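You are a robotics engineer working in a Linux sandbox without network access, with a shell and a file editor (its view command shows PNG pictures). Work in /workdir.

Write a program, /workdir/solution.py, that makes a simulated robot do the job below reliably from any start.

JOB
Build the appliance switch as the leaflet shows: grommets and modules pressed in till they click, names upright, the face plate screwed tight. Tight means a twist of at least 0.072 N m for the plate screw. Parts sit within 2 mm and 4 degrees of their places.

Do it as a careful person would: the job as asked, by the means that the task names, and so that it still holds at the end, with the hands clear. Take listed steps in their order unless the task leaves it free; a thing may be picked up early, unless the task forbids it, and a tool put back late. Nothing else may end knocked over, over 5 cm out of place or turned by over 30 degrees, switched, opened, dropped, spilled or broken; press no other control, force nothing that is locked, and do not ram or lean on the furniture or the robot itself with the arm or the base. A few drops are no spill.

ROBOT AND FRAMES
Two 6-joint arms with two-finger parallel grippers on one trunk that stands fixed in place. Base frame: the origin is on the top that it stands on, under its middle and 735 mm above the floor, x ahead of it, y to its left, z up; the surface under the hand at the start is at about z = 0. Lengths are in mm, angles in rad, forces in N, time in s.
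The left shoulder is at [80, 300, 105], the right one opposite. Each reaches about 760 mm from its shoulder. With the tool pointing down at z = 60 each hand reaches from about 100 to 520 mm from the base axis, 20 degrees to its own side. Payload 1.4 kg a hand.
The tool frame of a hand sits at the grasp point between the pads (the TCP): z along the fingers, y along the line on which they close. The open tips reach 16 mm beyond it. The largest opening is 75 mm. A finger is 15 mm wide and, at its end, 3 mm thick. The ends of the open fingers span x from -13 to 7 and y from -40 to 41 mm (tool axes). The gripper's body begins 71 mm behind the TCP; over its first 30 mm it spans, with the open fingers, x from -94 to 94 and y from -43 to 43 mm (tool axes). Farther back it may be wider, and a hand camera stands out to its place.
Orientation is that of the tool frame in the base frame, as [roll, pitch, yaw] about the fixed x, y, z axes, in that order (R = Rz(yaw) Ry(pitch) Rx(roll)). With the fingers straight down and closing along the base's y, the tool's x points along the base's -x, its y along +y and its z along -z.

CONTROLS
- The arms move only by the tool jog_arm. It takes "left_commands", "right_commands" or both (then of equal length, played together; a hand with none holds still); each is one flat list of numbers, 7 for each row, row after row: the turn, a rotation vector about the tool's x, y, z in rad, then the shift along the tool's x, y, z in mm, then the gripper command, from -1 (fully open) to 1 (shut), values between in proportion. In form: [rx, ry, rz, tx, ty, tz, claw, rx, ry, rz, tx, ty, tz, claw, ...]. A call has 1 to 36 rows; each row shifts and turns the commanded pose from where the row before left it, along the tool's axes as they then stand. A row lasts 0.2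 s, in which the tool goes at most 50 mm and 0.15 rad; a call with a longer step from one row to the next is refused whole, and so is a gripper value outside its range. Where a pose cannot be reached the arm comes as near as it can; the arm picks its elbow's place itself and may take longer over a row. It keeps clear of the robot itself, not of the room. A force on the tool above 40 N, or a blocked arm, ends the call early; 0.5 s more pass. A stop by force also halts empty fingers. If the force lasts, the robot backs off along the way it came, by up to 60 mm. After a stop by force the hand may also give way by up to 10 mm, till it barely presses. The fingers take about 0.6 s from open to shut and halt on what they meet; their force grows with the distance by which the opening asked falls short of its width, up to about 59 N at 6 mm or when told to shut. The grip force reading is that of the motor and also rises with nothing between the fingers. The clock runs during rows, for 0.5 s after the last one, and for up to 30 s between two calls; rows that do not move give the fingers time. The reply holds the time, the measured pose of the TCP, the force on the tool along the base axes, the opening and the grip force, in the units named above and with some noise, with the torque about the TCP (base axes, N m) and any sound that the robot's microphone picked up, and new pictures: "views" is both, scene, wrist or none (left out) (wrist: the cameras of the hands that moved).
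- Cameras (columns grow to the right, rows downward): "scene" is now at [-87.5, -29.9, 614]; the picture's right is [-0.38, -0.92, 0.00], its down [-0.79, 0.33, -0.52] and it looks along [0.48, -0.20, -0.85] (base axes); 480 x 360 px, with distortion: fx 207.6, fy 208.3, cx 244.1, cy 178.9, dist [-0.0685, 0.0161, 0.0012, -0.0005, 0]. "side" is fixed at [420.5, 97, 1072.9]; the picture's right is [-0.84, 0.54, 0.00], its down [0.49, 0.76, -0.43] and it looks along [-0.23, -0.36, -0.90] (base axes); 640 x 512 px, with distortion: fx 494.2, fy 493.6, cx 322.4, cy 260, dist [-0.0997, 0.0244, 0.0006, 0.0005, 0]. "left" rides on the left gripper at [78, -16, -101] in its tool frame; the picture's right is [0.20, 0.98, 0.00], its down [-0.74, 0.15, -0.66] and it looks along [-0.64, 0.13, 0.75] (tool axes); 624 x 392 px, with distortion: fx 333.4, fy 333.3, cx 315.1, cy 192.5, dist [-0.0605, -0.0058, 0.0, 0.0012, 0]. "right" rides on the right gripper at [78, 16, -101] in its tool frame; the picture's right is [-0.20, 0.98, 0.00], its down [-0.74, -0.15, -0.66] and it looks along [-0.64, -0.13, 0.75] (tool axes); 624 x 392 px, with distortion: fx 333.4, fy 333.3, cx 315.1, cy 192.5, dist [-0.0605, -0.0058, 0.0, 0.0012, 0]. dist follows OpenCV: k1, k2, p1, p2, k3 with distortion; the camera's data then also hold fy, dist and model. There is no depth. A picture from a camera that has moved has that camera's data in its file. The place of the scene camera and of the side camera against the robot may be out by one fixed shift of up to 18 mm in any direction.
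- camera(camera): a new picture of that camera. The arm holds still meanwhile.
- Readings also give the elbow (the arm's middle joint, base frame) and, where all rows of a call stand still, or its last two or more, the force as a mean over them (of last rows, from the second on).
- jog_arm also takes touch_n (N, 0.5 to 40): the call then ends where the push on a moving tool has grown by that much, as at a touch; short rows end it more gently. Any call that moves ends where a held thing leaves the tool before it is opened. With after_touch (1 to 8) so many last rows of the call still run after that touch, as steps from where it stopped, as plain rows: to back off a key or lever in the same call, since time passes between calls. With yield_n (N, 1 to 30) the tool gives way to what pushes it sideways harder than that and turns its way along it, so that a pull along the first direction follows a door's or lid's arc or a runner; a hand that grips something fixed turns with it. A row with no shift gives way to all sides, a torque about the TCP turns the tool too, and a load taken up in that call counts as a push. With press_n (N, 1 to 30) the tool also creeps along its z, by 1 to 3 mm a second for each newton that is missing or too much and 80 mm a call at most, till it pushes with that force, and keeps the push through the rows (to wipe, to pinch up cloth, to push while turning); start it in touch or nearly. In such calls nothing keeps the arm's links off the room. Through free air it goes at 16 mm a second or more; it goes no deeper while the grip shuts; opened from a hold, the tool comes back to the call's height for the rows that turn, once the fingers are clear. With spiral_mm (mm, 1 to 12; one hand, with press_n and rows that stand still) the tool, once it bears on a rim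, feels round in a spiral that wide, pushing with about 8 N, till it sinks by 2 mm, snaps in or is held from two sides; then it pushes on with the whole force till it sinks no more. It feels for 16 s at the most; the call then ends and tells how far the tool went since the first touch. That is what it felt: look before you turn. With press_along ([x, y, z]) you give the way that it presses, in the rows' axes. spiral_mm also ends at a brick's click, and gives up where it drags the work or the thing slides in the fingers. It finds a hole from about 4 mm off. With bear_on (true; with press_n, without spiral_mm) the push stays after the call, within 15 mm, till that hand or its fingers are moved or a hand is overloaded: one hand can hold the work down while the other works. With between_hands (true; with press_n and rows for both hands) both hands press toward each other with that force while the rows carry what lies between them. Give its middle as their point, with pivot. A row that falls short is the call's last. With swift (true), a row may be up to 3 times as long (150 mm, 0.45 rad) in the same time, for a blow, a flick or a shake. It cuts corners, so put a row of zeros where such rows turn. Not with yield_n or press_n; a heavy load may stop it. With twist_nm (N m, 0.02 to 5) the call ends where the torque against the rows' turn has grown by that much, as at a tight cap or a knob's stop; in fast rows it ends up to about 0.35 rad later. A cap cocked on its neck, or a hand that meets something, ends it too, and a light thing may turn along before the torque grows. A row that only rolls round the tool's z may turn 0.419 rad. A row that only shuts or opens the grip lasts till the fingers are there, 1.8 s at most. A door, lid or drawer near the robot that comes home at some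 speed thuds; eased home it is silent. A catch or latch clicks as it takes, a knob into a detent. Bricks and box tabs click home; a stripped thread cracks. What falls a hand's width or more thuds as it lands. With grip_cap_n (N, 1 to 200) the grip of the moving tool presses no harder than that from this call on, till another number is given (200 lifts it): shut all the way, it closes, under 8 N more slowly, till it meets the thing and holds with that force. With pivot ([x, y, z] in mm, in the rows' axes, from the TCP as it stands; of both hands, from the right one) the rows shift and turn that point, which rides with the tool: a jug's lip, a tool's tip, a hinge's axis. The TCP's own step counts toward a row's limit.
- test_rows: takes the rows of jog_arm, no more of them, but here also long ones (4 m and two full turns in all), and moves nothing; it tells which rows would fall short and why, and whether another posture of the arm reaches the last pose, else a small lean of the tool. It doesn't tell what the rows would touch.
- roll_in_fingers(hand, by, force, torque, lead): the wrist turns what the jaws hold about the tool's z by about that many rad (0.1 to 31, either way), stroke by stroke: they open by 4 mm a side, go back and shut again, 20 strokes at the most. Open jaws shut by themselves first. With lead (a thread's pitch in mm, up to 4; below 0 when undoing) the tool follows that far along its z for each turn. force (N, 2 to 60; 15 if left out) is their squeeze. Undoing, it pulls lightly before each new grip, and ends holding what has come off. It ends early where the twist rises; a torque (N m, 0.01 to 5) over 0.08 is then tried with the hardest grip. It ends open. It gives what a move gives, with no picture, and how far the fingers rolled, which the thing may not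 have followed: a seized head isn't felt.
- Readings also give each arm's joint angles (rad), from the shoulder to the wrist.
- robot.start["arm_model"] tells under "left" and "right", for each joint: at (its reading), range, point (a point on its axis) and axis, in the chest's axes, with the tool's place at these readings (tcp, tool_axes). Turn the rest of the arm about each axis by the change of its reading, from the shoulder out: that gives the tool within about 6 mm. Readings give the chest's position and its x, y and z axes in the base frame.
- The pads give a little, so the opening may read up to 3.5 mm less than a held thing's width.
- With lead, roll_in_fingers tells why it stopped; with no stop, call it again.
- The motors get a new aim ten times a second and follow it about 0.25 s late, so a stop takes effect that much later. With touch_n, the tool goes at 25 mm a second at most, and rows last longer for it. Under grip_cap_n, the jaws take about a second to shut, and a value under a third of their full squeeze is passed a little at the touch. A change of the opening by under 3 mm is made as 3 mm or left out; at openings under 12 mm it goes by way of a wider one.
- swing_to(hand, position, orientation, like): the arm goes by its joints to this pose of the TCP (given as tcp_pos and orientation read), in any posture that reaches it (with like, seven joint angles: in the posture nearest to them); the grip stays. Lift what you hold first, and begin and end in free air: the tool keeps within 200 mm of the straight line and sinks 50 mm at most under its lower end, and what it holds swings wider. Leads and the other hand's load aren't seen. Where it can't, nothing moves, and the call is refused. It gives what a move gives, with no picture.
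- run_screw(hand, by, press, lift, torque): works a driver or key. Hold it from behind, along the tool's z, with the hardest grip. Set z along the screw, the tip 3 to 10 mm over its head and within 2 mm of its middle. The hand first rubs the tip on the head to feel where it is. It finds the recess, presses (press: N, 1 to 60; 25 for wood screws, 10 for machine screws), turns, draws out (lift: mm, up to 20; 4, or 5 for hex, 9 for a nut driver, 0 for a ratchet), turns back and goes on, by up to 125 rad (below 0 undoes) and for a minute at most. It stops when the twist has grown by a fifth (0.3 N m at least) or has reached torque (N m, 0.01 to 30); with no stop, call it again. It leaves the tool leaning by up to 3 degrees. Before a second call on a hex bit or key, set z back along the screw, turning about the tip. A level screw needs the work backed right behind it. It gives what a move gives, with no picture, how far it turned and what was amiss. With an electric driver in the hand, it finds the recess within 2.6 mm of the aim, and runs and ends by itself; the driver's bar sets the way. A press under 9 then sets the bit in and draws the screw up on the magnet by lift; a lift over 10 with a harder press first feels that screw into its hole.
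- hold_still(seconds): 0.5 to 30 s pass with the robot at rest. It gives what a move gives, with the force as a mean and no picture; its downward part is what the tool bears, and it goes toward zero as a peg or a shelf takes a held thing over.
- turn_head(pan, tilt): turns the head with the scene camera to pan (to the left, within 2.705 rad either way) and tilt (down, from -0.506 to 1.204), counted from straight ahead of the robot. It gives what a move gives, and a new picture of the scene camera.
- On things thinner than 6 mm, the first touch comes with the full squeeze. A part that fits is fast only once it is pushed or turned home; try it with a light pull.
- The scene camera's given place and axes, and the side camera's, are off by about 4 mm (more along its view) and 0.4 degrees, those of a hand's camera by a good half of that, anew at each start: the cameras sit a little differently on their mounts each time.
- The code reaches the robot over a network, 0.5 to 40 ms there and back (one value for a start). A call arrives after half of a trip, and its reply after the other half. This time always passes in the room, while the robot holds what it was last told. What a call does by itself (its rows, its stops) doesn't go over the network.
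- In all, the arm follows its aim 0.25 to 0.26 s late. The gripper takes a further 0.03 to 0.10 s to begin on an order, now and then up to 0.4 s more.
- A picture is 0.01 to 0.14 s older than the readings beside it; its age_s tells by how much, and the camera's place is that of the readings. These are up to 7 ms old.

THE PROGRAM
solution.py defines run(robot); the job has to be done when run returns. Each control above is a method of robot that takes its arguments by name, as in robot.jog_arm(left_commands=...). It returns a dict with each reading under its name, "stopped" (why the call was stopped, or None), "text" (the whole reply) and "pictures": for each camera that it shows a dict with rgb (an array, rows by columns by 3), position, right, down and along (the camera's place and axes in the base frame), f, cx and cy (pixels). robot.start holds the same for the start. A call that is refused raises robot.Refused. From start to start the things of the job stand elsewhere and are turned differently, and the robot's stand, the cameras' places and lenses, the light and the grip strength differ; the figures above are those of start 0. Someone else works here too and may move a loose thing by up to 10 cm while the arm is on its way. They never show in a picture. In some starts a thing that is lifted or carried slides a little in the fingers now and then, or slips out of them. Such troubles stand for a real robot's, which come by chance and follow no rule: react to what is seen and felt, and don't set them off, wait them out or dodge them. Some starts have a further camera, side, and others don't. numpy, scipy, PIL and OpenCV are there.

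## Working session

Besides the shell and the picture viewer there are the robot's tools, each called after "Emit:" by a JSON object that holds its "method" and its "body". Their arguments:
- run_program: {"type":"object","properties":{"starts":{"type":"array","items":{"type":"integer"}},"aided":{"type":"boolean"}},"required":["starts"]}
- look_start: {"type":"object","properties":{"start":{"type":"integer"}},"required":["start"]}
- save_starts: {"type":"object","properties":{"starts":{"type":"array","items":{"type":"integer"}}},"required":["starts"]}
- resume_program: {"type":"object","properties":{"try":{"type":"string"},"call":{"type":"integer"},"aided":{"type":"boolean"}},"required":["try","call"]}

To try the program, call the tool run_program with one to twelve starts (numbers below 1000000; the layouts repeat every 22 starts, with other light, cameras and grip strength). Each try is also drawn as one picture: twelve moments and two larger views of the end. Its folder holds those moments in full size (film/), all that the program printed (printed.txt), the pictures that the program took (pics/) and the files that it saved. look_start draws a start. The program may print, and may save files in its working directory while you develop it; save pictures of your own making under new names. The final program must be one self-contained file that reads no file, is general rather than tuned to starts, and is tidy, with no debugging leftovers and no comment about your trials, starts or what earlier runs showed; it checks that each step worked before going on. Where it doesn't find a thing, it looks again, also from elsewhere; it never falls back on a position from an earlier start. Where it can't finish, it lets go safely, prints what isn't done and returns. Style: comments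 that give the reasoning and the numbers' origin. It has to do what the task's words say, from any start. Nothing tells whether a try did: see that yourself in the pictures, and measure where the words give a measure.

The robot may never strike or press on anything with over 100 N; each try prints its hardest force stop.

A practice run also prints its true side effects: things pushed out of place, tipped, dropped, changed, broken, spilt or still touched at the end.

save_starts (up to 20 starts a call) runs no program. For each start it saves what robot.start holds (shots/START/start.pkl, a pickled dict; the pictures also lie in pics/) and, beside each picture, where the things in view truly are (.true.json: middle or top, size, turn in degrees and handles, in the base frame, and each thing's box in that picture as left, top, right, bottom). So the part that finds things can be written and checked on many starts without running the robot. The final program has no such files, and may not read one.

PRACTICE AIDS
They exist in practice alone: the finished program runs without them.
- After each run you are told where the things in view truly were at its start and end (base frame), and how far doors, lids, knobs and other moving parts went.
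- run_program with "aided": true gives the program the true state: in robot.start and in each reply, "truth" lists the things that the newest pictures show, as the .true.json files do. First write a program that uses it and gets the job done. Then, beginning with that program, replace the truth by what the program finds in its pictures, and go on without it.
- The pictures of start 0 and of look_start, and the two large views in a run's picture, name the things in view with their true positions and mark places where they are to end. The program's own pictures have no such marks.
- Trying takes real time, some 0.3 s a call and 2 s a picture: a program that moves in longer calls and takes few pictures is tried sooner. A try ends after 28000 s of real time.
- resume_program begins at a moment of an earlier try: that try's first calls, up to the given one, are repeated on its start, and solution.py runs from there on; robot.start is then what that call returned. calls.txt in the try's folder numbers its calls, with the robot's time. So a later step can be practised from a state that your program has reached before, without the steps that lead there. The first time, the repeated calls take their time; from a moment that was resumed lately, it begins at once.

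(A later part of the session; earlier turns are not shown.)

```bash
cd /workdir && cat src/e_eye.py src/f_table.py
```

```text
# ---------------------------------------------------------------------------------------------
# The hand camera, and the calibration of camera and joints against the box
# ---------------------------------------------------------------------------------------------

# The camera's place on the tool, and its right, down and forward axes, from the robot's data.
MOUNT = pose((78, 16, -101), Rotation.from_matrix(np.transpose(
    [(-0.20, 0.98, 0.00), (-0.74, -0.15, -0.66), (-0.64, -0.13, 0.75)])).as_matrix())
CLEAR = 0.86        # the share of edge points that must fit to calibrate by; right fits have about 0.95


class Eye:
    """Takes pictures and knows where they truly were taken from.

    The hand's true pose differs from the reading mainly by a fixed offset in each joint. These
    offsets, the camera's seat and the box's place are solved together from pictures of the
    fingers (which give the seat) and of the box (which stands level on the table).
    """

    def __init__(self, arm):
        self.arm, self.mount, self.box = arm, MOUNT, None
        self.sightings = []         # (joint readings or None, fitted pose in the camera, weights)

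    def picture(self):
        reply = self.arm.robot.camera(camera=self.arm.side)
        self.arm.heard += str(reply.get("heard", ""))
        return reply["pictures"][self.arm.side]

    def look(self):
        view = View(self.picture(), self.arm.tool @ self.mount)
        view.q = self.arm.q
        for hull in hand_hulls(self.arm.opening):
            view.cover(apply(self.arm.tool, hull))
        return view

    def note(self, view, fit, q, floor):
        """Keeps a fit for the calibration; floor is what no fit can beat (play in the joints)."""
        covariance = np.linalg.inv(fit.known + 1e-6 * np.eye(6))
        seen = inverse(view.camera) @ fit.pose
        lever = np.array([to_step(inverse(seen) @ from_step(step) @ seen) for step in np.diag(floor)])
        weights = np.linalg.cholesky(np.linalg.inv(covariance + lever.T @ lever)).T
        self.sightings.append((q, seen, weights))

    def calibrate(self):
        arm = self.arm
        self.note_fingers()
        arm.ask(0)                                  # shut fingers hide least
        self.seek_box()
        # From three sides and at several heights and leans, so that every joint takes new angles.
        # The places that show most of the box come first, while the least is known.
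        for place in 2 * ((-100, -60, 200, 0.2, 0.2), (-140, 30, 145, -0.3), (-40, -40, 140, -1.5),
                          (40, 0, 125, -1.6), (0, 40, 140, 1.5), (-70, 60, 125, 1.2), (0, -20, 110, -1.57)):
            arm.travel(self.box @ hand_at(*place))
            self.sight_box(self.look())
            if sum(q is not None for q, _, _ in self.sightings) == 8:
                return
        raise Failed("the box does not show well enough to calibrate by")

    def sight_box(self, view):
        """Fits the box, whose many parallel edges are easily confused: it tries out how the hand
        may be turned against its reading until nearly every edge fits."""
        turns = itertools.product((0, -0.04, 0.04), (0, -0.04, 0.04), (0, -0.04, 0.04, -0.08, 0.08))
        wrist, fits = self.arm.tool @ pose((-44, 0, -168)), []
        for turned in sorted(turns, key=np.linalg.norm):
            guess = wrist @ pose(rotation=turn(turned)) @ inverse(wrist) @ self.box
            fits.append(Fit(view, BOX, guess, [8] * 3 + [0.05] * 3, (12, 8, 6, 4, 3, 2)))
            if fits[-1].match > 0.95:
                break
        fit = max(fits, key=lambda fit: fit.match)
        if fit.match < CLEAR:
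            fit = find_box(view, self.box)
        if fit:
            if apart(fit.pose, self.box) > 35:      # it has been moved: the earlier pictures are void
                self.box, self.sightings = None, [seen for seen in self.sightings if seen[0] is None]
            self.note_box(view, fit)

    def seek_box(self):
        """Looks for the box from one place after another, first straight ahead of the arm."""
        for bearing, reach in itertools.product((0, -0.4, 0.4, -0.8, 0.8), (270, 190)):
            self.arm.travel(hand_at(*(self.arm.axis + reach * heading(bearing)), 150, bearing), 130)
            view = self.look()
            fit = find_box(view, flat(*(self.arm.axis + (reach + 10) * heading(bearing))))
            if fit:
                return self.note_box(view, fit)
        raise Failed("the box is not to be found")

    def find_box_again(self, shape):
        """For a box that has been moved, with all that is in it by now."""
        for place in ((-110, 0, 150, 0), (-40, -60, 150, -1.4), (-40, 60, 150, 1.4)):
            self.arm.travel(self.arm.drawn_in(self.box @ hand_at(*place), self.arm.ring), 130)
            view = self.look()
            fit = max((Fit(view, shape, T, [5] * 3 + [0.02] * 3, (10, 8, 6, 4, 3, 2)) for T in
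                       [self.box] + box_places(view, shape, self.box)), key=lambda fit: fit.match)
            if fit.match > 0.68 and fit.shown > 0.3:
                self.box = flat(*fit.pose[:2, 3], 0, yaw_of(fit.pose))
                return
        raise Failed("the box is not to be found")

    def note_fingers(self):
        """Takes the camera's seat from the open fingers, before another background if need be."""
        arm = self.arm
        for bearing in (-0.9, -0.5, 0.3, None):
            view, edges = View(self.picture(), self.mount), finger_edges(arm.opening, self.mount[:3, 3])
            fit = max((Fit(view, edges, pose(shift), [3] * 3 + [0.005] * 3)
                       for shift in itertools.product((-4, 0, 4), repeat=3)), key=lambda fit: fit.match)
            if fit.match > CLEAR:
                self.note(view, Fit(view, edges, fit.pose, [3] * 3 + [0.005] * 3), None, [0.1] * 3 + [1e-3] * 3)
                return self.solve()
            if bearing is not None:
                arm.travel(hand_at(*(arm.axis + 220 * heading(bearing)), 150, bearing), 130)
        raise Failed("the fingers do not show well enough to calibrate by")

    def note_box(self, view, fit):
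        self.box = fit.pose if self.box is None else self.box
        self.note(view, fit, view.q, [0.4] * 3 + [2.5e-3] * 3)
        self.solve()

    def solve(self):
        box = np.eye(4) if self.box is None else self.box
        # Joints are out by up to some degrees, the wrist's most; the camera's seat by 3 mm and a
        # third of a degree. An offset of the first joint does no harm, as it turns all alike.
        spread = np.array([0.002, 0.02, 0.02, 0.04, 0.03, 0.05] + [3] * 3 + [0.006] * 3)

        def misses(x):
            mount, out = MOUNT @ from_step(x[6:12]), [x[:12] / spread]
            for q, seen, weights in self.sightings:
                thing = np.eye(4) if q is None else (
                    inverse(self.arm.chain.forward(q + x[:6])[0]) @ flat(x[12], x[13], 0, x[14]))
                out.append(weights @ to_step(inverse(seen) @ inverse(mount) @ thing))
            return np.concatenate(out)

        x = np.r_[self.arm.offsets, to_step(inverse(MOUNT) @ self.mount), box[:2, 3], yaw_of(box)]
        x = optimize.least_squares(misses, x, x_scale=np.r_[spread, 5, 5, 0.02],
                                   loss="soft_l1", f_scale=2.0, max_nfev=15).x
        self.arm.offsets, self.mount = x[:6], MOUNT @ from_step(x[6:12])
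        if self.box is not None:
            self.box = flat(x[12], x[13], 0, x[14])


def box_places(view, shape, box):
    """Where a box may be that has been pushed by up to 10 cm and turned a little."""
    return [T for _, T in search(view, shape, box, 110, np.arange(-0.6, 0.61, 0.04), 3, 3, 0)]


def find_box(view, around):
    """Finds the empty box with a camera that may still be tilted by some degrees from its reading."""
    camera, fits = view.camera, []
    for pitch, roll in itertools.product(np.radians([-4, 0, 4]), repeat=2):
        view.camera = pose(camera[:3, 3], turn([roll, pitch, 0]) @ camera[:3, :3])
        for _, T in search(view, BOX, around, 130, np.radians(np.arange(-45, 45, 3)), cell=4, least=0):
            # The box is nearly square; its top is the side with the red stripe.
            T = max((T @ flat(yaw=k * np.pi / 2) for k in range(4)), key=lambda T: redness(view, T))
            fit = Fit(view, BOX, T, [20] * 3 + [0.1] * 3, (14, 10, 8, 6, 4, 3, 2))
            fit.pose = camera @ inverse(view.camera) @ fit.pose
            fits.append(fit)
    view.camera = camera
    fits = [fit for fit in fits if fit.match > CLEAR and fit.shown > 0.4 and redness(view, fit.pose) > 0.5]
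    return max(fits, key=lambda fit: fit.match, default=None)


def redness(view, box):
    """The share of the stripe's places in view that are red."""
    points = np.array([(94, y, 20) for y in range(-96, 97, 4)], float)
    points = points[~BOX.hides(points, apply(inverse(box), view.camera[:3, 3]))]
    colours = view.colours(apply(box, points)) if len(points) else np.zeros((0, 3))
    red = colours[:, 0] - colours[:, 1] > 2 * abs(colours[:, 1] - colours[:, 2]) + 0.06
    return red.sum() / max(len(colours), 4)


# ---------------------------------------------------------------------------------------------
# What lies where
# ---------------------------------------------------------------------------------------------

ROUND = 12          # the turns of a round thing: it is gripped from one of so many sides
SURE = 0.74         # true fits have over 0.78 of their points on edges, false ones up to 0.72
LEAFLET = 155       # how far behind the box's middle the leaflet stands, at the least
OTHER_JOB = 400     # how far to its left the things of another job begin


class Kind:
    """A kind of loose thing.

    turns tells in how many ways about z it looks alike, lies at which heights it may lie. A part
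    is gripped across its x, where it is width wide, with the fingertips tips over its underside.
    It counts as in its hole once it shows inside below the rim: about half as deep as it goes freely.
    """

    def __init__(self, name, shape, size, turns, lies=(0.0,), width=None, tips=None, inside=2.2, clicks=False):
        self.name, self.shape, self.size, self.turns, self.lies = name, shape, np.array(size), turns, lies
        self.width, self.tips, self.inside, self.clicks = width, tips, inside, clicks
        # Places and turns are searched in steps that move the outline by about a cell.
        radius = np.hypot(*self.size[:2]) / 2
        self.cell = 1.5 if radius < 20 else 2.0 if radius < 50 else 3.0
        self.yaws = np.arange(0, 2 * np.pi / turns, 2.2 * self.cell / radius) if turns < ROUND else [0.0]

    def fit(self, view, T, height=1.5, front=None):
        """Fits the shape, taking it to lie about as it does at T, within so much in height."""
        tilt = 0.01 if tilt_of(T) < 0.04 else 0.04
        return Fit(view, self.shape, T, [4, 4, height, tilt, tilt, 0.15 if self.turns < ROUND else 0.01],
                   (6, 4, 3, 2), front)


GROMMETS = Kind("grommet", GROMMET, (26, 26, 16), ROUND, width=26, tips=9.0, clicks=True)
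YOKES = Kind("yoke", YOKE, (48, 131, THICK), 2, (RAILS, 0.0), width=48, tips=-3.5)
MODULES = Kind("module", MODULE, (38.1, 24.6, 33.5), 1, width=38.1, tips=22.0, clicks=True)
PLATES = Kind("face plate", PLATE, (146, 146, THICK), 2, (RAILS, 0.0), width=24.4, tips=3.5, inside=1.3)
SCREWS = Kind("screw", SCREW, (9, 9, 20), ROUND, width=9, tips=13.5, inside=1.5)
BLOCKS = Kind("screw block", BLOCK, (30, 70, 20), 2)
STANDS = Kind("driver's stand", STAND, (70, 105, 70), 2)
SMALL, FLAT, WOODEN = (GROMMETS, MODULES), (YOKES, PLATES), (BLOCKS, STANDS)

# The rockers' colours as shares of the bezel's white, in the leaflet's order.
COLOURS = {"oven": (0.74, 0.24, 0.22), "hob": (0.91, 0.5, 0.23), "hood": (0.58, 0.58, 0.59),
           "tap": (0.93, 0.78, 0.22), "fridge": (0.26, 0.37, 0.64), "freezer": (0.2, 0.2, 0.2),
           "dishes": (0.31, 0.54, 0.34), "wine": (0.42, 0.31, 0.54)}
FOREIGN = 0.25      # a colour that is more unlike them all is no rocker's

# Where the hand goes to look (x, y, z, yaw and lean in the box's frame). The first places show the
# driver's stand, the next all that is laid out to the right twice, clear of the fingers, and the
# next the rack to the left.
STAND_VIEWS = ((-73, -192, 140, 0.45), (-138, -249, 140, -0.9, 0.2), (-99, -125, 140, 0.15, 0.2))
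RIGHT_VIEWS = ((0, -160, 110, -1.5), (-20, -200, 140, -1.5), (-60, -240, 110, -0.3), (-80, -260, 110, -1.2),
               (-100, -260, 140, -1.8), (-220, -200, 110, 0), (-80, -100, 110, -1.8))
LEFT_VIEWS = ((-165, 170, 130, 1.57), (-80, 170, 130, 1.57), (-20, 160, 130, 1.3))
OTHER_VIEWS = ((0, -70, 130, -0.6), (-130, -130, 130, -0.9), (-200, -280, 130, -1.6), (-140, -20, 130, -1.7),
               (-140, 20, 130, 1.7), (0, 70, 130, 0.6), (-120, 250, 130, 1.0), (-220, 200, 130, 1.6))


def rocker_colour(view, T):
    """The rocker's colour as a share of the bezel's white, or None where they don't show.

    Gloss only ever lightens a colour, so the darker of the rocker's two faces is taken. The
    colour bleeds into the narrow bezel, so the whitest places on that are taken.
    """
    high = BEZEL[1]
    faces = [view.colours(apply(T, [(x + dx, y, high + z) for dx in (-1.5, 1.5) for y in (-5, 0, 5)]))
             for x, z in ((-9, 1.5), (1, 3))]
    bezel = view.colours(apply(T, [(x, y, high) for x in (-16.5, 17) for y in range(-9, 10, 3)]))
    if min(map(len, [*faces, bezel])) < 4:
        return None
    white = bezel[np.argsort(bezel.min(1))[-3:]].mean(0)
    return min((np.median(face, 0) for face in faces), key=np.sum) / np.maximum(white, 0.02)


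def upright(view, T):
    """How much whiter a module is where T has its name than at the other end (-1 to 1)."""
    name, rocker = (view.colours(apply(T, [(side * x, y, BEZEL[1] + 0.75) for x in (9.5, 11, 12.5)
                                           for y in range(-7, 8, 2)])) for side in (1, -1))
    if min(len(name), len(rocker)) < 12:
        return 0.0
    name, rocker = np.percentile(name.min(1), 80), np.percentile(rocker.min(1), 80)     # between the letters
    return (name - rocker) / max(name, rocker, 0.05)


def unlike(colour, name):
    """How far a colour is from that of this module, with some gloss or shade on it."""
    true = np.array(COLOURS[name])
    gloss, shade = np.meshgrid(np.arange(-0.15, 0.7, 0.05), np.arange(0.55, 1.16, 0.05))
    seen = (true + gloss[..., None] * (1 - true)) * shade[..., None]
    return (np.linalg.norm(seen - colour, axis=2) + 0.2 * abs(gloss) + 0.2 * abs(shade - 1)).min()


class Thing:
    def __init__(self, kind, T):
        self.kind, self.pose = kind, T
        self.distance, self.match, self.colours = np.inf, 0.0, []
        self.pointing = np.zeros(3)                 # toward a module's name, summed over all sightings

    def block(self):
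        return self.pose @ pose((0, 0, self.kind.size[2] / 2)), self.kind.size / 2

    def note(self, view, fit):
        """Takes in a sighting; the nearest one gives the pose."""
        distance = np.linalg.norm(view.camera[:3, 3] - fit.pose[:3, 3])
        if distance < self.distance + 30:
            level = tilt_of(self.pose) < 0.04
            self.pose = flat(*fit.pose[:3, 3], yaw_of(fit.pose)) if level else fit.pose
            self.distance = distance
        self.match = max(self.match, fit.match)
        if self.kind is MODULES:
            colour = rocker_colour(view, fit.pose)
            self.colours += [] if colour is None else [colour]
            self.pointing = self.pointing + fit.pose[:3, 0] * (upright(view, fit.pose) + 0.02)
            if self.pointing @ self.pose[:3, 0] < 0:
                self.pose = self.pose @ flat(yaw=np.pi)

    def unlike(self, name):
        """Over all sightings; one that is far off, as at a shadow's edge, does not decide."""
        return np.mean([min(unlike(colour, name), 0.3) for colour in self.colours] or [np.inf])


class Table:
    """The box with what is in it, and the loose things as the hand camera last saw them."""

    def __init__(self, eye):
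        self.eye, self.arm, self.things = eye, eye.arm, []
        self.layout = None                          # where the box stood at first
        self.built = BOX                            # in the box's frame
        self.names = list(COLOURS)                  # of the modules that are not in yet

    def all(self, kind):
        return [thing for thing in self.things if thing.kind is kind]

    def forget(self, thing):
        self.things = [other for other in self.things if other is not thing]

    def work(self):
        """The box and what is in it, in the base frame."""
        return Shape((self.built, self.eye.box))

    def scan(self, view, kinds):
        """Enters the things of these kinds that show in the near part of a view."""
        ahead = apply(view.camera, (0, -30, 250))
        for kind in kinds:
            radius, count = 250 if kind in WOODEN else 190, 10 if kind in SMALL else 3
            for height in kind.lies:
                for _, T in search(view, kind.shape, flat(*ahead[:2], height), radius, kind.yaws, kind.cell, count):
                    self.enter(view, kind, T)

    def may_lie(self, kind, T):
        """False in the box, in the leaflet's pictures, at the other job and out of reach."""
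        x, y, _ = apply(inverse(self.layout), T[:3, 3])
        return (abs(apply(inverse(self.eye.box), T[:3, 3])[:2]).max() > 95 and y < OTHER_JOB
                and x < LEAFLET + (40 if y < -280 else 0) and self.arm.reach(T) < (600 if kind is STANDS else 540))

    def enter(self, view, kind, T):
        """Enters a thing if it does lie at about T."""
        fit = kind.fit(view, T)
        if kind is MODULES and fit.match > 0.5:
            # The outline is the same either way round, all but the rocker's.
            fit = max(fit, kind.fit(view, fit.pose @ flat(yaw=np.pi)),
                      key=lambda fit: fit.match + upright(view, fit.pose))
        # Plain blocks have few edges, which floor boards and furniture can mimic.
        if fit.match < SURE + 0.08 * (kind in WOODEN) or fit.shown < 0.6 or not self.may_lie(kind, fit.pose):
            return
        new = Thing(kind, T)
        new.note(view, fit)
        if kind is MODULES and min(map(new.unlike, COLOURS)) > FOREIGN:
            return
        for thing in self.things:
            distance = apart(thing.pose, fit.pose)
            if thing.kind is kind and distance < 12:
                return thing.note(view, fit)
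            if distance < (kind.size[:2].min() + thing.kind.size[:2].min()) / 2 - 4:
                # Two things cannot be in one place: the better fit stays.
                if thing.match > fit.match + 0.03:
                    return
                self.forget(thing)
        self.things.append(new)

    def confirm(self, thing, view, radius):
        """Takes a thing's pose afresh from a close view. If it is gone, it is forgotten."""
        kind = thing.kind
        guesses = [thing.pose] + [T for _, T in search(view, kind.shape, thing.pose, radius, [0.0], kind.cell)]
        # Far from the box the calibrated height may be out by a centimetre.
        fit = max((kind.fit(view, T, 4, self.work()) for T in guesses), key=lambda fit: fit.match)
        if fit.match < SURE - 0.06 or fit.shown < 0.25:
            self.forget(thing)
            self.scan(view, [kind])
            raise Failed(f"the {kind.name} is not where it was seen")
        thing.distance = np.inf
        thing.note(view, fit)
        if thing.pose[:3, 0] @ fit.pose[:3, 0] < 0:
            raise Failed("from close by, the module lies the other way round")

    def look_from(self, T):
        """Looks from a pose, or from nearer the arm's axis if the driver is or may be in the way."""
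        arm = self.arm
        if not self.all(STANDS) or clearance(arm.outline(T, 0), self.obstacles()) < 15:
            T = arm.drawn_in(T, arm.ring)
        arm.ask(0)                                  # shut fingers hide least
        arm.travel(T)
        return self.eye.look()

    def scan_from(self, place, kinds):
        self.scan(self.look_from(self.layout @ hand_at(*place)), kinds)
        if self.all(STANDS):
            # The wrist's motor reaches 145 mm beyond the TCP, the driver 30 mm from its middle.
            self.arm.ring = min(340, *(self.arm.reach(stand.pose) - 175 for stand in self.all(STANDS)))

    def survey(self):
        self.layout = self.eye.box
        for place in STAND_VIEWS:
            if not self.all(STANDS):
                self.scan_from(place, WOODEN)
        for place in RIGHT_VIEWS:
            self.scan_from(place, SMALL + WOODEN)
        for place in LEFT_VIEWS:
            self.scan_from(place, FLAT)

    def choose(self, kind, name):
        """The thing to take, or None. Names are given out to all modules at once, by colour."""
        things = self.all(kind)
        if kind is MODULES and things:
            costs = np.array([[thing.unlike(other) for thing in things] for other in self.names])
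            for row, column in zip(*optimize.linear_sum_assignment(np.minimum(costs, FOREIGN))):
                if self.names[row] == name and costs[row, column] < FOREIGN:
                    return things[column]
            return None
        best = max((thing.match for thing in things), default=0)
        return min((thing for thing in things if thing.match > best - 0.12), default=None,
                   key=lambda thing: apart(thing.pose, self.eye.box))

    def find(self, kind, name=None):
        """Gives a thing, looking for it from one place after another if it is not known."""
        usual = LEFT_VIEWS if kind in FLAT else RIGHT_VIEWS
        others = [place for place in OTHER_VIEWS + RIGHT_VIEWS + LEFT_VIEWS if place not in usual]
        for place in (*usual, *others):
            # Grey is told from glossy black, or yellow from orange, only once both have been seen.
            doubtful = name and len(self.all(kind)) < len(self.names) and place in usual
            if self.choose(kind, name) and not doubtful:
                break
            self.scan_from(place, [kind])
        thing = self.choose(kind, name)
        if thing is None:
            raise Failed(f"no {kind.name} is to be found")
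        return thing

    def find_fallen(self, kind, last):
        """Gives a flat part that has left the fingers at last, or None. It may lean on anything
        there, so all heights and tilts are tried."""
        bearing = np.arctan2(*(last[:2, 3] - self.arm.axis)[::-1])
        tilts = [tilt for tilt in itertools.product(np.arange(-3, 4) * 0.16, repeat=2) if np.hypot(*tilt) < 0.52]
        for yaw in bearing + np.array([0, -0.8, 0.8]):
            view, guesses = self.look_from(hand_at(*(last[:2, 3] - 30 * heading(yaw)), 160, yaw)), []
            for tilt, height in itertools.product(tilts, range(4, 85, 10)):
                around = pose((*last[:2, 3], height), turn([*tilt, 0])) @ flat(yaw=yaw_of(last))
                guesses += search(view, kind.shape, around, 80, np.arange(-0.6, 0.61, 0.08), 4)
            fits = [Fit(view, kind.shape, T, [6, 6, 8, 0.1, 0.1, 0.1], (10, 8, 6, 4, 3, 2), self.work())
                    for _, T in sorted(guesses, key=lambda guess: -guess[0])[:30]]
            fit = max((fit for fit in fits if fit.shown > 0.4), key=lambda fit: fit.match, default=None)
            if fit and fit.match > 0.8:
                return Thing(kind, fit.pose)

    def obstacles(self, but=None):
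        """Blocks that the hand has to keep off, besides the box."""
        blocks = [thing.block() for thing in self.things if thing is not but]
        blocks += [(stand.pose @ pose((0, 0, 150)), np.array([23, 23, 80])) for stand in self.all(STANDS)]
        # The leaflet stands behind box and screw block, and leans back by 25 degrees or more.
        foot = max([LEAFLET - 8] + [apply(inverse(self.layout), block.pose[:3, 3])[0] + 25
                                    for block in self.all(BLOCKS)])
        leaflet = self.layout @ pose((foot, 0, 0), turn([0, np.radians(25), 0])) @ pose((50, -20, 170))
        return blocks + [(leaflet, np.array([50, 240, 170])), (pose((0, 0, -50)), np.array([2e3, 2e3, 50]))]


def clearance(points, blocks):
    """The least distance of the points from the blocks; below 0 where they are inside."""
    least = np.inf
    for B, half in blocks:
        beyond = abs(apply(inverse(B), points)) - half
        least = min(least, (np.linalg.norm(np.maximum(beyond, 0), axis=1) + np.minimum(beyond.max(1), 0)).min())
    return least
```

```bash
cd /workdir && sed -n 1,330p src/g_build.py
```

```text
# ---------------------------------------------------------------------------------------------
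# The job
# ---------------------------------------------------------------------------------------------

SCREW_SLOTS = (20, -20)     # y of the screws in their block
SCREW_FOOT = 11             # the height of their feet there
SCREW_PROUD = 5             # how far a head stands over the plate before it is turned
PITCH = 0.8                 # of an M5 thread
TWIST = 0.08                # N m: the 0.072 asked for, and a margin


class Step:
    """A part and its seat in the box's frame; entry is the height at which it starts to go in.

    Parts are held with the camera looking along their -y, so for a part that is alike either way
    round the seat's yaw says from which side the hand comes.
    """

    def __init__(self, title, kind, seat, entry, name=None):
        self.title, self.kind, self.seat, self.entry, self.name = title, kind, seat, entry, name
        # How deep below the entry it may catch: a screw has to find the plate's hole and the post's.
        self.rims = (0, THICK) if kind is SCREWS else (0,)
        self.home = None            # where the part was taken from
        self.last = None            # where it left the fingers
        self.astray = None          # the part, if it has been seen to lie amiss since
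        self.misses = 0             # how often it has stood on a rim
        self.shift = np.zeros(2)    # by how much its aim is changed for that
        self.error = np.zeros(3)    # by how much pictures misplace it in this grip
        self.presses = 0
        self.turned = 0.0           # rad by which a screw has been turned in

    def stood(self, high, ray):
        """For a part that stands on a rim and shows so high over it. A picture leaves a part's
        distance open, so what is amiss in height is amiss along the line of sight. Besides, the
        next tries go round in a widening spiral."""
        count = self.misses % 12
        self.shift = 0.45 * np.sqrt(count) * heading(2.4 * count)           # the golden angle leaves no gaps
        if self.kind is PLATES:
            self.error = np.clip(self.error[2] + high, 0, 1.8) * ray
        else:                       # a chamfer may have let it in a little, so this is less sure
            self.shift += 0.7 * np.clip(high, -2, 2) * ray[:2]

    def caught(self, off):
        """For a tilted plate. The window's edge at its high end lies on a module, so the plate
        belongs farther that way, by about its play."""
        self.shift = np.clip(self.shift + 0.7 * np.array([-off[4], off[3]]) / np.linalg.norm(off[3:5]), -2, 2)


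def leaflet_steps():
    """The leaflet's steps, up to the screws standing in their holes."""
    # The fingers slope outward on the side away from the camera: that side faces the box's middle.
    steps = [Step(f"{side} grommet", GROMMETS, flat(*hole, FLOOR - FLANGE[0], yaw), FLOOR)
             for side, hole, yaw in zip(("left", "right"), HOLES, (0, np.pi))]
    steps += [Step(f"{side} yoke", YOKES, flat(x, 0, LEDGE, np.pi), RIM - 1)
              for side, x in zip(("top", "bottom"), ROWS)]
    # A row is filled toward the camera, so that no neighbour hides the next window.
    top = LEDGE + THICK
    for x, names in zip(ROWS, np.reshape(list(COLOURS), (2, 4)).tolist()):
        steps += [Step(f"{name} module", MODULES, flat(x, y, top - BEZEL[0]), top, name)
                  for y, name in zip(WINDOWS[::-1], names[::-1])]
    # A seated plate measures a third of a millimetre off the box's middle.
    steps += [Step("face plate", PLATES, flat(-0.35, -0.25, RIM, np.pi), top - BEZEL[0] + BEZEL[1])]
    return steps + [Step(f"{side} screw", SCREWS, flat(0, y, RIM - 3, np.pi / 2 - 0.2), RIM + THICK)
                    for side, y in zip(("left", "right"), POSTS)]


class Builder:
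    def __init__(self, robot):
        self.arm = Arm(robot, "right")
        self.eye = Eye(self.arm)
        self.table = Table(self.eye)
        self.steps = leaflet_steps()
        self.step = None            # the one in hand
        self.held = None            # its part's pose in the tool's frame
        self.doubts = 0             # failures and inspections since it was gripped
        self.slots = list(SCREW_SLOTS)

    def prepare(self):
        self.arm.anchor()
        self.eye.calibrate()
        self.table.survey()

    def persist(self, step, advance, tries=12):
        """Calls advance until it says that the step is done, and gets clear after each failure."""
        self.step, failures = step, 0
        for _ in range(5 * tries):
            try:
                if advance():
                    return
            except (Failed, self.arm.robot.Refused) as trouble:
                print(f"{step.title}: {trouble}")
                failures += 1
                self.get_clear()
                if failures == tries:
                    break
                self.doubts += 1
        raise Failed(f"{step.title}: given up")

    def fit_part(self, step):
        def advance():
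            """Does what is next, going by what the fingers hold and the camera sees."""
            if self.holds() and self.doubts >= 5 and step.kind is not SCREWS:
                self.put_back()                     # the next grip may be a better one
            elif self.holds():
                if self.doubts % 2:                 # after a failure, unless that was of an inspection
                    self.inspect()
                self.insert()
            elif step.last is not None and self.sits():
                return True
            elif step.kind is SCREWS:
                self.pick_screw()
            else:
                self.pick()

        self.arm.heard = ""
        self.persist(step, advance)
        if step.kind is not SCREWS:
            self.table.built = Shape((self.table.built, np.eye(4)), (step.kind.shape, step.seat))
        if step.name:
            self.table.names.remove(step.name)

    def grips(self):
        """Whether the opening suits the part. The pads give, so it reads up to 3.5 mm too narrow."""
        return self.arm.claw == 1 and -3.6 < self.arm.opening - self.step.kind.width < 1.5

    def holds(self):
        return self.held is not None and self.grips()

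    def part(self):
        return self.arm.tool @ self.held

    def rise(self, height=105):
        arm = self.arm
        if arm.tool[2, 3] < height - 5:
            arm.move(arm.leaned(moved(arm.tool, z=12)), pace=10, learn=False)
            arm.move(arm.leaned(at_height(arm.tool, max(height, arm.tool[2, 3]))), learn=False)
        arm.anchor()

    def get_clear(self):
        """After a failure. A part may also slip out on the way up, so that is tried again."""
        arm = self.arm
        for attempt in range(4):
            if self.held is not None and not self.grips():
                self.step.last, self.held = self.part(), None
            try:
                if attempt > 1:                     # by the shoulder alone, which is always in range
                    arm.sink(-30)
                return self.rise()
            except (Failed, arm.robot.Refused) as trouble:
                print(f"On the way up: {trouble}")
        raise Failed("the hand does not come clear")

    def let_go(self, room):
        self.step.last, self.held = self.part(), None
        self.arm.grip(self.step.kind.width + 2 * room)
        self.rise(110)

    def put_back(self):
        """Sets the held part down where it was taken from."""
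        arm, step = self.arm, self.step
        down = arm.leaned(step.home @ inverse(self.held))
        arm.travel(moved(down, z=25))
        arm.move(moved(down, z=3), pace=10)
        arm.sink(arm.tool[2, 3] - down[2, 3] + 1.5)
        self.let_go(5)
        step.last = None

    # ----- taking parts -----

    def grasps(self, thing):
        """All ways to take a thing, the plainest first: (cost, its pose, the tool's in that, opening).

        The thing's frame is turned so that the camera looks along its y.
        """
        arm, kind = self.arm, thing.kind
        bearing = np.arctan2(*(thing.pose[:2, 3] - arm.axis)[::-1])
        # Only on the rack can the fingertips reach below a part.
        tips = kind.tips if abs(thing.pose[2, 3] - RAILS) < 9 else max(kind.tips, 2.5)
        sides = (-1, 1) if kind is MODULES else (-1,)
        leans = (-0.4, -0.25, -0.1, 0, 0.1, 0.2, 0.3, 0.4, 0.5, 0.6)
        # A lean across the pads tips the part as they shut, which a screw in its hole won't do.
        cants = (0,) if kind is SCREWS else (0, -0.08, 0.08, -0.16, 0.16)
        # Close to the arm's foot the hand stays to one side, and one finger draws the part over.
        asides = (0, -7, 7, -13, 13) if kind in SMALL and arm.reach(thing.pose) < 170 else (0,)
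        options = []
        for k, side, lean, cant, aside, room in itertools.product(
                range(kind.turns), sides, leans, cants, asides, (7, 4.5)):
            T = thing.pose @ flat(yaw=2 * np.pi * k / kind.turns)
            hold = hand_at(aside, 0, tips, side * np.pi / 2, lean) @ pose(rotation=turn([cant, 0, 0]))
            cost = (abs(wrap(yaw_of(T) + side * np.pi / 2 - bearing)) + 3 * (side > 0) + 0.4 * (7 - room)
                    + 4 * abs(lean - 0.3 * (kind is SCREWS)) + 15 * abs(cant) + 0.2 * abs(aside))
            options.append((cost, T, hold @ pose((0, 0, -TIPS)), min(75, kind.width + 2 * (room + abs(aside)))))
        return sorted(options, key=lambda option: option[0])

    def plan_grasp(self, thing):
        """The plainest grasp that is in reach and clear of everything else: (hold, opening)."""
        arm, blocks = self.arm, self.table.work().blocks + self.table.obstacles(but=thing)
        best, plan = -np.inf, None
        for cost, T, hold, opening in self.grasps(thing):
            if -cost < best:
                break
            if arm.joints_for(T @ hold, margin=0.035) is None:
                continue
            try:
                way = arm.way_out(T @ hold, 105)
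                way += [pose((a[:3, 3] + b[:3, 3]) / 2, b[:3, :3]) for a, b in zip(way, way[1:])]
                # A move ends up to 3 mm off, so each millimetre less than that weighs heavily.
                merit = min(clearance(np.vstack([arm.outline(tool, opening) for tool in way]), blocks) - 3.5, 0) - cost
                if merit > best and arm.keeps_off_itself(T @ hold):
                    best, plan = merit, (T, hold, opening)
            except Failed:
                continue
        if plan is None:
            raise Failed(f"the {thing.kind.name} is out of reach")
        thing.pose = plan[0]
        self.arm.ask(plan[2])
        return plan[1]

    def shut_on(self, T):
        """Grips the part at T, and works out how it lies then: flat pads square it and centre it."""
        arm, kind, before = self.arm, self.step.kind, self.arm.opening
        arm.grip(0)
        if not self.grips():
            opening = arm.opening
            arm.grip(before)
            raise Failed(f"the fingers shut to {opening} mm, which is no {kind.name}")
        held = inverse(arm.tool) @ T
        pinch = apply(held, (0, 0, kind.tips + 4)) * [1, 0, 1]
        held[:3, :3] = turn(np.cross(held[:3, 0], [0, np.sign(held[1, 0]), 0])) @ held[:3, :3]
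        self.held = pose(pinch, held[:3, :3]) @ pose((0, 0, -kind.tips - 4))
        self.doubts, self.step.error = 0, np.zeros(3)
        if self.step.home is None:
            self.step.home = self.part()

    def pick(self):
        """Comes down in stages and looks again at each, since the part may be moved meanwhile."""
        arm, table, step, kind = self.arm, self.table, self.step, self.step.kind
        if step.last is not None and not step.astray and kind in FLAT:
            step.astray = table.find_fallen(kind, step.last)
        thing = step.astray or table.find(kind, step.name)
        hold = self.plan_grasp(thing)
        arm.travel(moved(thing.pose @ hold, z=45))
        view = self.eye.look()
        table.confirm(thing, view, 30 if kind in FLAT else 15)
        if kind in SMALL:
            table.scan(view, SMALL)
        hold = self.plan_grasp(thing)
        over = arm.leaned(moved(thing.pose @ hold, z=kind.size[2] - kind.tips + 8))
        if np.linalg.norm(gap(over, arm.tool)[3:]) > 0.5:
            arm.travel(over)
        else:
            arm.move(over)
        table.confirm(thing, self.eye.look(), 6)
        if step.name and not step.astray and table.choose(kind, step.name) is not thing:
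            raise Failed("from close by, the module has another colour")
        grasp = arm.leaned(thing.pose @ hold)
        arm.move(at_height(grasp, (grasp[2, 3] + over[2, 3]) / 2), moved(grasp, z=1), pace=15)
        # A grip that is too deep would stand on the yoke before the module has clicked.
        for _ in range(3):
            arm.level((thing.pose @ hold)[2, 3])
            table.confirm(thing, self.eye.look(), 3)
            if abs(gap(thing.pose @ hold, arm.tool)[2]) < 1.2:
                break
        self.shut_on(thing.pose)
        table.forget(thing)
        step.last = step.astray = None
        if not self.nearly_home():
            tilt = tilt_of(thing.pose)
            arm.move(arm.leaned(moved(arm.tool, z=30 + 70 * tilt)), pace=20, learn=False)
            if tilt > 0.04:                         # its low edge would catch on the way
                arm.move(arm.leaned(flat(*self.part()[:3, 3], yaw_of(self.part())) @ inverse(self.held)), pace=20)
            arm.anchor()
            self.find_held(self.eye.look())

    def pick_screw(self):
        """Takes the next screw by its head. The block's edges show where it stands."""
        arm, table = self.arm, self.table
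        if not self.slots:
            raise Failed("no screw is left in the block")
        block = table.find(BLOCKS)
        block.pose = flat(*block.pose[:3, 3], wrap(yaw_of(block.pose) - yaw_of(table.layout), np.pi)
                          + yaw_of(table.layout))
        screw = Thing(SCREWS, block.pose @ pose((0, self.slots[0], SCREW_FOOT)))
        hold = self.plan_grasp(screw)
        slot = inverse(block.pose) @ screw.pose
        arm.travel(moved(screw.pose @ hold, z=40))
        table.confirm(block, self.eye.look(), 15)
        arm.move(arm.leaned(moved(block.pose @ slot @ hold, z=12)))
        # The finger that comes first tips the screw, and the pads keep it so: the hand is centred.
        for round_ in range(3):
            table.confirm(block, self.eye.look(), 6)
            before = arm.aim
            arm.settle(block.pose @ slot @ hold, (0, 0, TIPS), 0.5, 9, round_ == 0)
            if arm.aim is before:
                break
        arm.level((block.pose @ slot @ hold)[2, 3], 0.6)
        table.confirm(block, self.eye.look(), 3)
        self.shut_on(block.pose @ slot)
        self.slots.pop(0)
        self.step.last = None
        arm.move(arm.leaned(moved(arm.tool, z=12)), pace=6, learn=False)
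        arm.move(arm.leaned(moved(arm.tool, z=28)), pace=15, learn=False)
        arm.anchor()
        self.find_held(self.eye.look())

    def fit_held(self, view, slide, spread):
        """Fits the part in the fingers. Gives the match and the part's pose in the tool's frame."""
        kind = self.step.kind
        if not self.holds():
            raise Failed(f"the {kind.name} has left the fingers")
        pinch = pose((0, 0, kind.tips + 4))         # it can only swing about the pads
        fit = Fit(view, Shape((kind.shape, inverse(pinch))), self.part() @ pinch @ from_step(np.array(slide, float)),
                  spread, front=self.table.work())
        return fit.match, inverse(self.arm.tool) @ fit.pose @ inverse(pinch)

    def find_held(self, view):
        """Finds the part in the fingers, where it may have slid or swung. This takes a plain
        background: over the box there are too many edges to mistake for its own."""
        screw = self.step.kind is SCREWS
        # The pads leave a part no play across them, but a screw's head is too low to be squared.
        crooked = (0, -0.1, 0.1, -0.2, 0.2) if screw else (0,)
        spread = [0.5, 1, 1.5, 0.03, 0.06 if screw else 0.015, 0.015]
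        match, held = 0, None
        for slides in ([(0, 0, 0, 0, b, 0) for b in crooked],
                       itertools.product([0], (0, -3, 3), (0, -3, -6), (0, -0.15, 0.15, -0.3, 0.3), crooked[:3], [0])):
            best = max((self.fit_held(view, slide, spread) for slide in slides), key=lambda fit: fit[0])
            if best[0] > match + 0.08:
                match, held = best
```

```bash
cd /workdir && sed -n 331,610p src/g_build.py
```

```text
            if match > 0.78:
                break
        if match < 0.66:
            raise Failed(f"the {self.step.kind.name} does not show in the fingers as it was taken")
        self.held = held

    def inspect(self):
        """Looks at the held part afresh, over the place that it came from."""
        self.arm.travel(moved(self.step.home @ inverse(self.held), z=45 + 5 * (self.doubts % 3)))
        self.find_held(self.eye.look())
        self.doubts += 1

    # ----- putting them in -----

    def see_box(self, view, part):
        """The box's pose as this view has it. Close up that beats the calibration by a millimetre."""
        eye, built, front = self.eye, self.table.built, Shape((self.step.kind.shape, part))

        def best(guesses, spread, reaches):
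            return max((Fit(view, built, T, [spread] * 3 + [spread / 250] * 3, reaches, front) for T in guesses),
                       key=lambda fit: fit.match)

        fit = best([eye.box], 1.5, (6, 4, 3, 2))
        if fit.match < 0.78:                        # it may have been pushed, by the hand or by someone
            other = best([eye.box] + box_places(view, built, eye.box), 3, (10, 8, 6, 4, 3, 2))
            fit = other if other.match > fit.match + 0.05 else fit
        if fit.match < 0.55 or apart(fit.pose, eye.box) > 10:
            self.rise(120)
            eye.find_box_again(built)
            raise Failed("the box was not where it had been")
        if apart(fit.pose, eye.box) > 3:
            eye.box = flat(*fit.pose[:2, 3], 0, yaw_of(fit.pose))
        if self.step.kind is not SCREWS:
            return fit.pose
        # A screw has to pass the plate, which has some play on the box.
        modules = Shape(*[(MODULE, fit.pose @ step.seat) for step in self.steps if step.name])
        plate = Fit(view, PLATE, fit.pose @ pose((0, 0, RIM)), [1, 1, 0.2, 1e-3, 1e-3, 0.01], (3, 2), modules)
        return plate.pose @ pose((0, 0, -RIM))

    def see_entry(self, touching=False):
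        """Looks at the held part and the box. Gives the pose at which the part starts to go in."""
        view, kind = self.eye.look(), self.step.kind
        # A long part may be swung by what it touches; a small one stays, and hardly shows then.
        if kind in FLAT or not touching:
            match, held = self.fit_held(view, np.zeros(6), [0.15, 0.3, 0.8, 0.03 if touching else 0.01, 0.005, 0.005])
            if match > 0.72:
                self.held = held
            elif match < 0.45 and kind is not SCREWS:       # brass does not always show against brass
                raise Failed(f"the {kind.name} has shifted in the fingers")
        return moved(self.see_box(view, self.part()) @ at_height(self.step.seat, self.step.entry), *self.step.error)

    def ray(self):
        """The line of sight to the held part, scaled to a height of 1."""
        ray = self.part()[:3, 3] - (self.arm.tool @ self.eye.mount)[:3, 3]
        return ray / ray[2]

    def carry_over(self, T):
        """Brings the held part over a pose in the box's frame, to 14 mm above its entry."""
        over = at_height(self.eye.box @ T, self.step.entry + 14) @ inverse(self.held)
        self.arm.travel(over, 85 + max(self.step.kind.tips, 8) + TIPS)

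    def feel_plate(self):
        """So little shows of a held screw that its distance is out by up to 3 mm. Setting its foot
        on the plate, beside the hole, settles that."""
        step = self.step
        self.carry_over(moved(step.seat, y=-0.15 * step.seat[1, 3]))
        step.error = np.zeros(3)
        entry = self.see_entry()
        self.arm.sink(self.part()[2, 3] - entry[2, 3] + 5, self.held[:3, 3])
        step.error = gap(self.part(), self.see_entry(touching=True))[2] * self.ray()
        self.rise()

    def line_up(self):
        """Settles the held part over its entry, looking again until that changes nothing."""
        arm, step = self.arm, self.step
        self.carry_over(step.seat)
        depth = np.mean(step.rims)                  # it sinks on an arc, which has to pass all rims
        for round_ in range(4):
            entry, before = self.see_entry(), arm.aim
            arm.settle(moved(entry, *step.shift, -depth) @ inverse(self.held), self.held[:3, 3],
                       0.35 if step.kind is SCREWS else 0.45, 8 + depth, round_ == 0)
            if arm.aim is before:
                break
        return entry

    def enter(self, entry, depth):
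        """Lowers the held part past a rim. The arm gives, so only a picture tells if it did.
        Gives the entry as last seen, or None if the part stands on the rim."""
        arm, step, foot = self.arm, self.step, self.held[:3, 3]
        arm.sink(self.part()[2, 3] - entry[2, 3] + depth + step.kind.inside + 2.5, foot)
        for rubs in (False, True):
            if rubs:                                # on the hole's wall, perhaps: a light push
                arm.ramp(arm.q + arm.sag + arm.lag_for([0, 0, -7], foot), 4)
            entry = self.see_entry(touching=True)
            off = gap(self.part(), entry)
            tilted = step.kind in FLAT and np.linalg.norm(off[3:5]) > 0.035
            if off[2] + depth < -step.kind.inside and not tilted:
                return entry
        if tilted and step.kind is PLATES:
            step.caught(off)
        else:
            step.stood(off[2] + depth, self.ray())
        step.misses += 1
        if step.misses % 4 == 0:
            raise Failed("it keeps standing on the rim")
        self.rise()

    def press(self, seated, forces):
        """Pushes harder and harder, straight down, until there is a click."""
        arm, foot = self.arm, self.held[:3, 3]
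        for force in forces:
            q = arm.joints_for(at_height(seated, arm.tool[2, 3]), arm.q)
            if q is None or (self.step.kind.clicks and "snap" in arm.heard):
                break
            arm.ramp(q + arm.sag + arm.lag_for([0, 0, -force], foot), 3)
        arm.ramp(arm.q + arm.sag, 3)

    def nearly_home(self):
        """Whether the held part is in its hole and only wants a harder push."""
        step, part = self.step, self.part()
        return step.kind.clicks and apart(part, self.eye.box @ step.seat) < 5 and part[2, 3] < step.entry - 2.5

    def insert(self):
        arm, step, kind = self.arm, self.step, self.step.kind
        if kind is SCREWS and step.misses % 4 == 0:
            self.feel_plate()
        if self.nearly_home():
            entry = self.see_entry(touching=True)
        else:
            entry = self.line_up()
            for depth in step.rims:
                entry = self.enter(entry, depth)
                if entry is None:
                    return
        step.presses += 1
        if kind in (PLATES, SCREWS):
            # The modules guide the plate down the last 4 mm, and the post holds a screw upright.
            arm.ramp(arm.q + arm.sag, 2)
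            return self.let_go(1.5 if kind is PLATES else 5.5)
        # From here on the part is not to be pulled: the box would come up with it.
        try:
            seated = moved(entry, z=step.seat[2, 3] - step.entry) @ inverse(self.held)
            arm.move(seated, pace=8, learn=False)
            self.press(seated, range(11, 36, 4) if kind.clicks else [5])
        finally:
            self.let_go(3)

    def sits(self):
        """Whether the part that has left the fingers is home. If it lies amiss, that is noted."""
        step, kind = self.step, self.step.kind
        seat = self.eye.box @ step.seat
        step.astray = None
        # A frame that lies off along its bars still fits most edges, so it must have been let go here.
        if apart(step.last, seat) > (6 if kind in FLAT else 25):
            return False
        if kind is SCREWS:
            return step.presses > 0                 # it was seen to go in, and is felt when turned
        if kind.clicks and "snap" in self.arm.heard:
            return True
        for yaw in (None, -0.9, 0.9):
            if yaw is not None:
                self.arm.travel(hand_at(*seat[:2, 3], 110, yaw_of(self.eye.box) + yaw))
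            view = self.eye.look()
            box = self.see_box(view, seat)
            fits = [Fit(view, kind.shape, moved(box @ step.seat, z=high), [2, 2, 3, 0.04, 0.04, 0.05],
                        front=Shape((self.table.built, box))) for high in (0, 4, 8, 12, 17)]
            fit = max(fits, key=lambda fit: fit.match + 0.05 * (fit is fits[0]))
            if fit.match < (0.83 if kind in FLAT else SURE - 0.06):     # the box's edges mimic a frame's
                continue
            off = gap(fit.pose, box @ step.seat)
            # 2 mm and 4 degrees are allowed; a picture is good to half of that, and less in height.
            if np.linalg.norm(off[:2]) < 2.2 and off[2] < 2.8 and abs(off[3:]).max() < (0.06 if kind.clicks else 0.03):
                if not kind.clicks:
                    return True
                if step.presses >= 3:
                    print(f"{step.title}: in its place after three hard pushes, but no click was heard")
                    return True
            step.astray = Thing(kind, fit.pose)
        if step.astray and kind is PLATES and tilt_of(step.astray.pose) > 0.04:
            step.caught(gap(step.astray.pose, seat))
        print(f"{step.title}: it is not home yet")
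        return False

    # ----- tightening -----

    def tighten(self):
        """Turns a screw in by its head, stroke by stroke, until the twist is reached."""
        arm, step = self.arm, self.step
        arm.ask(22)
        seat = self.eye.box @ step.seat
        bearing = np.arctan2(*(seat[:2, 3] - arm.axis)[::-1])
        first, last = bearing + 1.35, bearing - 1.45        # as much as goes into one call
        arm.travel(hand_at(*seat[:2, 3], 110, bearing))
        hole = (self.see_box(self.eye.look(), seat) @ at_height(step.seat, step.entry))[:3, 3]

        def over(yaw, height):
            return hand_at(*hole[:2], hole[2] + TIPS + height, yaw)

        # The head is only 4 mm high, so the plate's height is taken by touch.
        arm.move(over(first, 12))
        arm.settle(over(first, 0), (0, 0, TIPS), 0.7, 11)
        arm.level(over(first, 2)[2, 3])
        arm.sink(4)
        arm.ramp(arm.q + arm.sag + arm.lag_for([0, 0, -4]), 3)
        arm.ramp(arm.q + arm.sag, 2)
        touch = arm.tool[2, 3] - TIPS - hole[2]
        if abs(touch) > 4:
            raise Failed("the fingertips do not meet the plate beside the screw")
        hole[2] += touch
        stops = 0
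        for _ in range(26):
            proud = SCREW_PROUD - PITCH * step.turned / (2 * np.pi)
            height = 0.7 if stops else max(proud - 2, 0.7)
            if apart(arm.tool, pose(hole)) > 7:
                raise Failed("the hand has been pushed off the screw")
            arm.anchor()
            # The wrist is led into the stroke's direction first, or its friction would count as twist.
            arm.move(over(first + 0.2, height + 1.5), over(first, height + 1))
            arm.level(over(first, height)[2, 3], 0.5)
            arm.grip(0)
            roll = arm.q[5]
            try:
                if not self.grips():
                    raise Failed(f"the fingers shut to {arm.opening} mm, which is no screw's head")
                # A stop may come from the arm's own friction, so it has to come again, and more
                # often if the thread is not yet used up.
                if stops >= (2 if proud < 1 else 5):
                    # A last stroke in which the pads slip leaves all the twist that they can give.
                    arm.move(over(first - 1.2, height), pace=20, learn=False)
                    return True
                arm.move(over(last, height - 0.3), learn=False, twist_nm=TWIST)
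                stops = 0
            except Failed as trouble:
                if "torque" in str(trouble):
                    stops += 1
                elif "left the tool" not in str(trouble):
                    raise
            finally:
                step.turned += abs(arm.q[5] - roll)
                arm.grip(22)
        raise Failed("the twist does not rise")

    def screw_tight(self):
        """A screw that fails does not keep the other from being tightened."""
        loose = []
        for step in self.steps[-2:]:
            try:
                self.persist(step, self.tighten, 4)
            except Failed:
                loose.append(step.title)
            self.get_clear()
        if loose:
            raise Failed(f"the twist was not reached at the {' and the '.join(loose)}")

    def withdraw(self):
        """Ends with an empty, open hand, over the table and clear of the work."""
        arm = self.arm
        self.get_clear()
        if self.holds():
            self.put_back()
        arm.ask(75)
        arm.travel(hand_at(*(arm.axis + 280 * heading(-1.1)), 140, -1.1), 120)


def run(robot):
    builder = Builder(robot)
    jobs = [("finding the things", builder.prepare)]
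    jobs += [(step.title, partial(builder.fit_part, step)) for step in builder.steps]
    jobs += [("tightening", builder.screw_tight)]
    try:
        while jobs:
            jobs[0][1]()
            jobs.pop(0)
        print("The switch is built.")
    except (Failed, robot.Refused) as trouble:
        print(f"Stopped: {trouble}. Not done: {', '.join(title for title, _ in jobs)}.")
    try:
        builder.withdraw()
    except (Failed, robot.Refused) as trouble:
        print(f"The hand could not be withdrawn: {trouble}")
```

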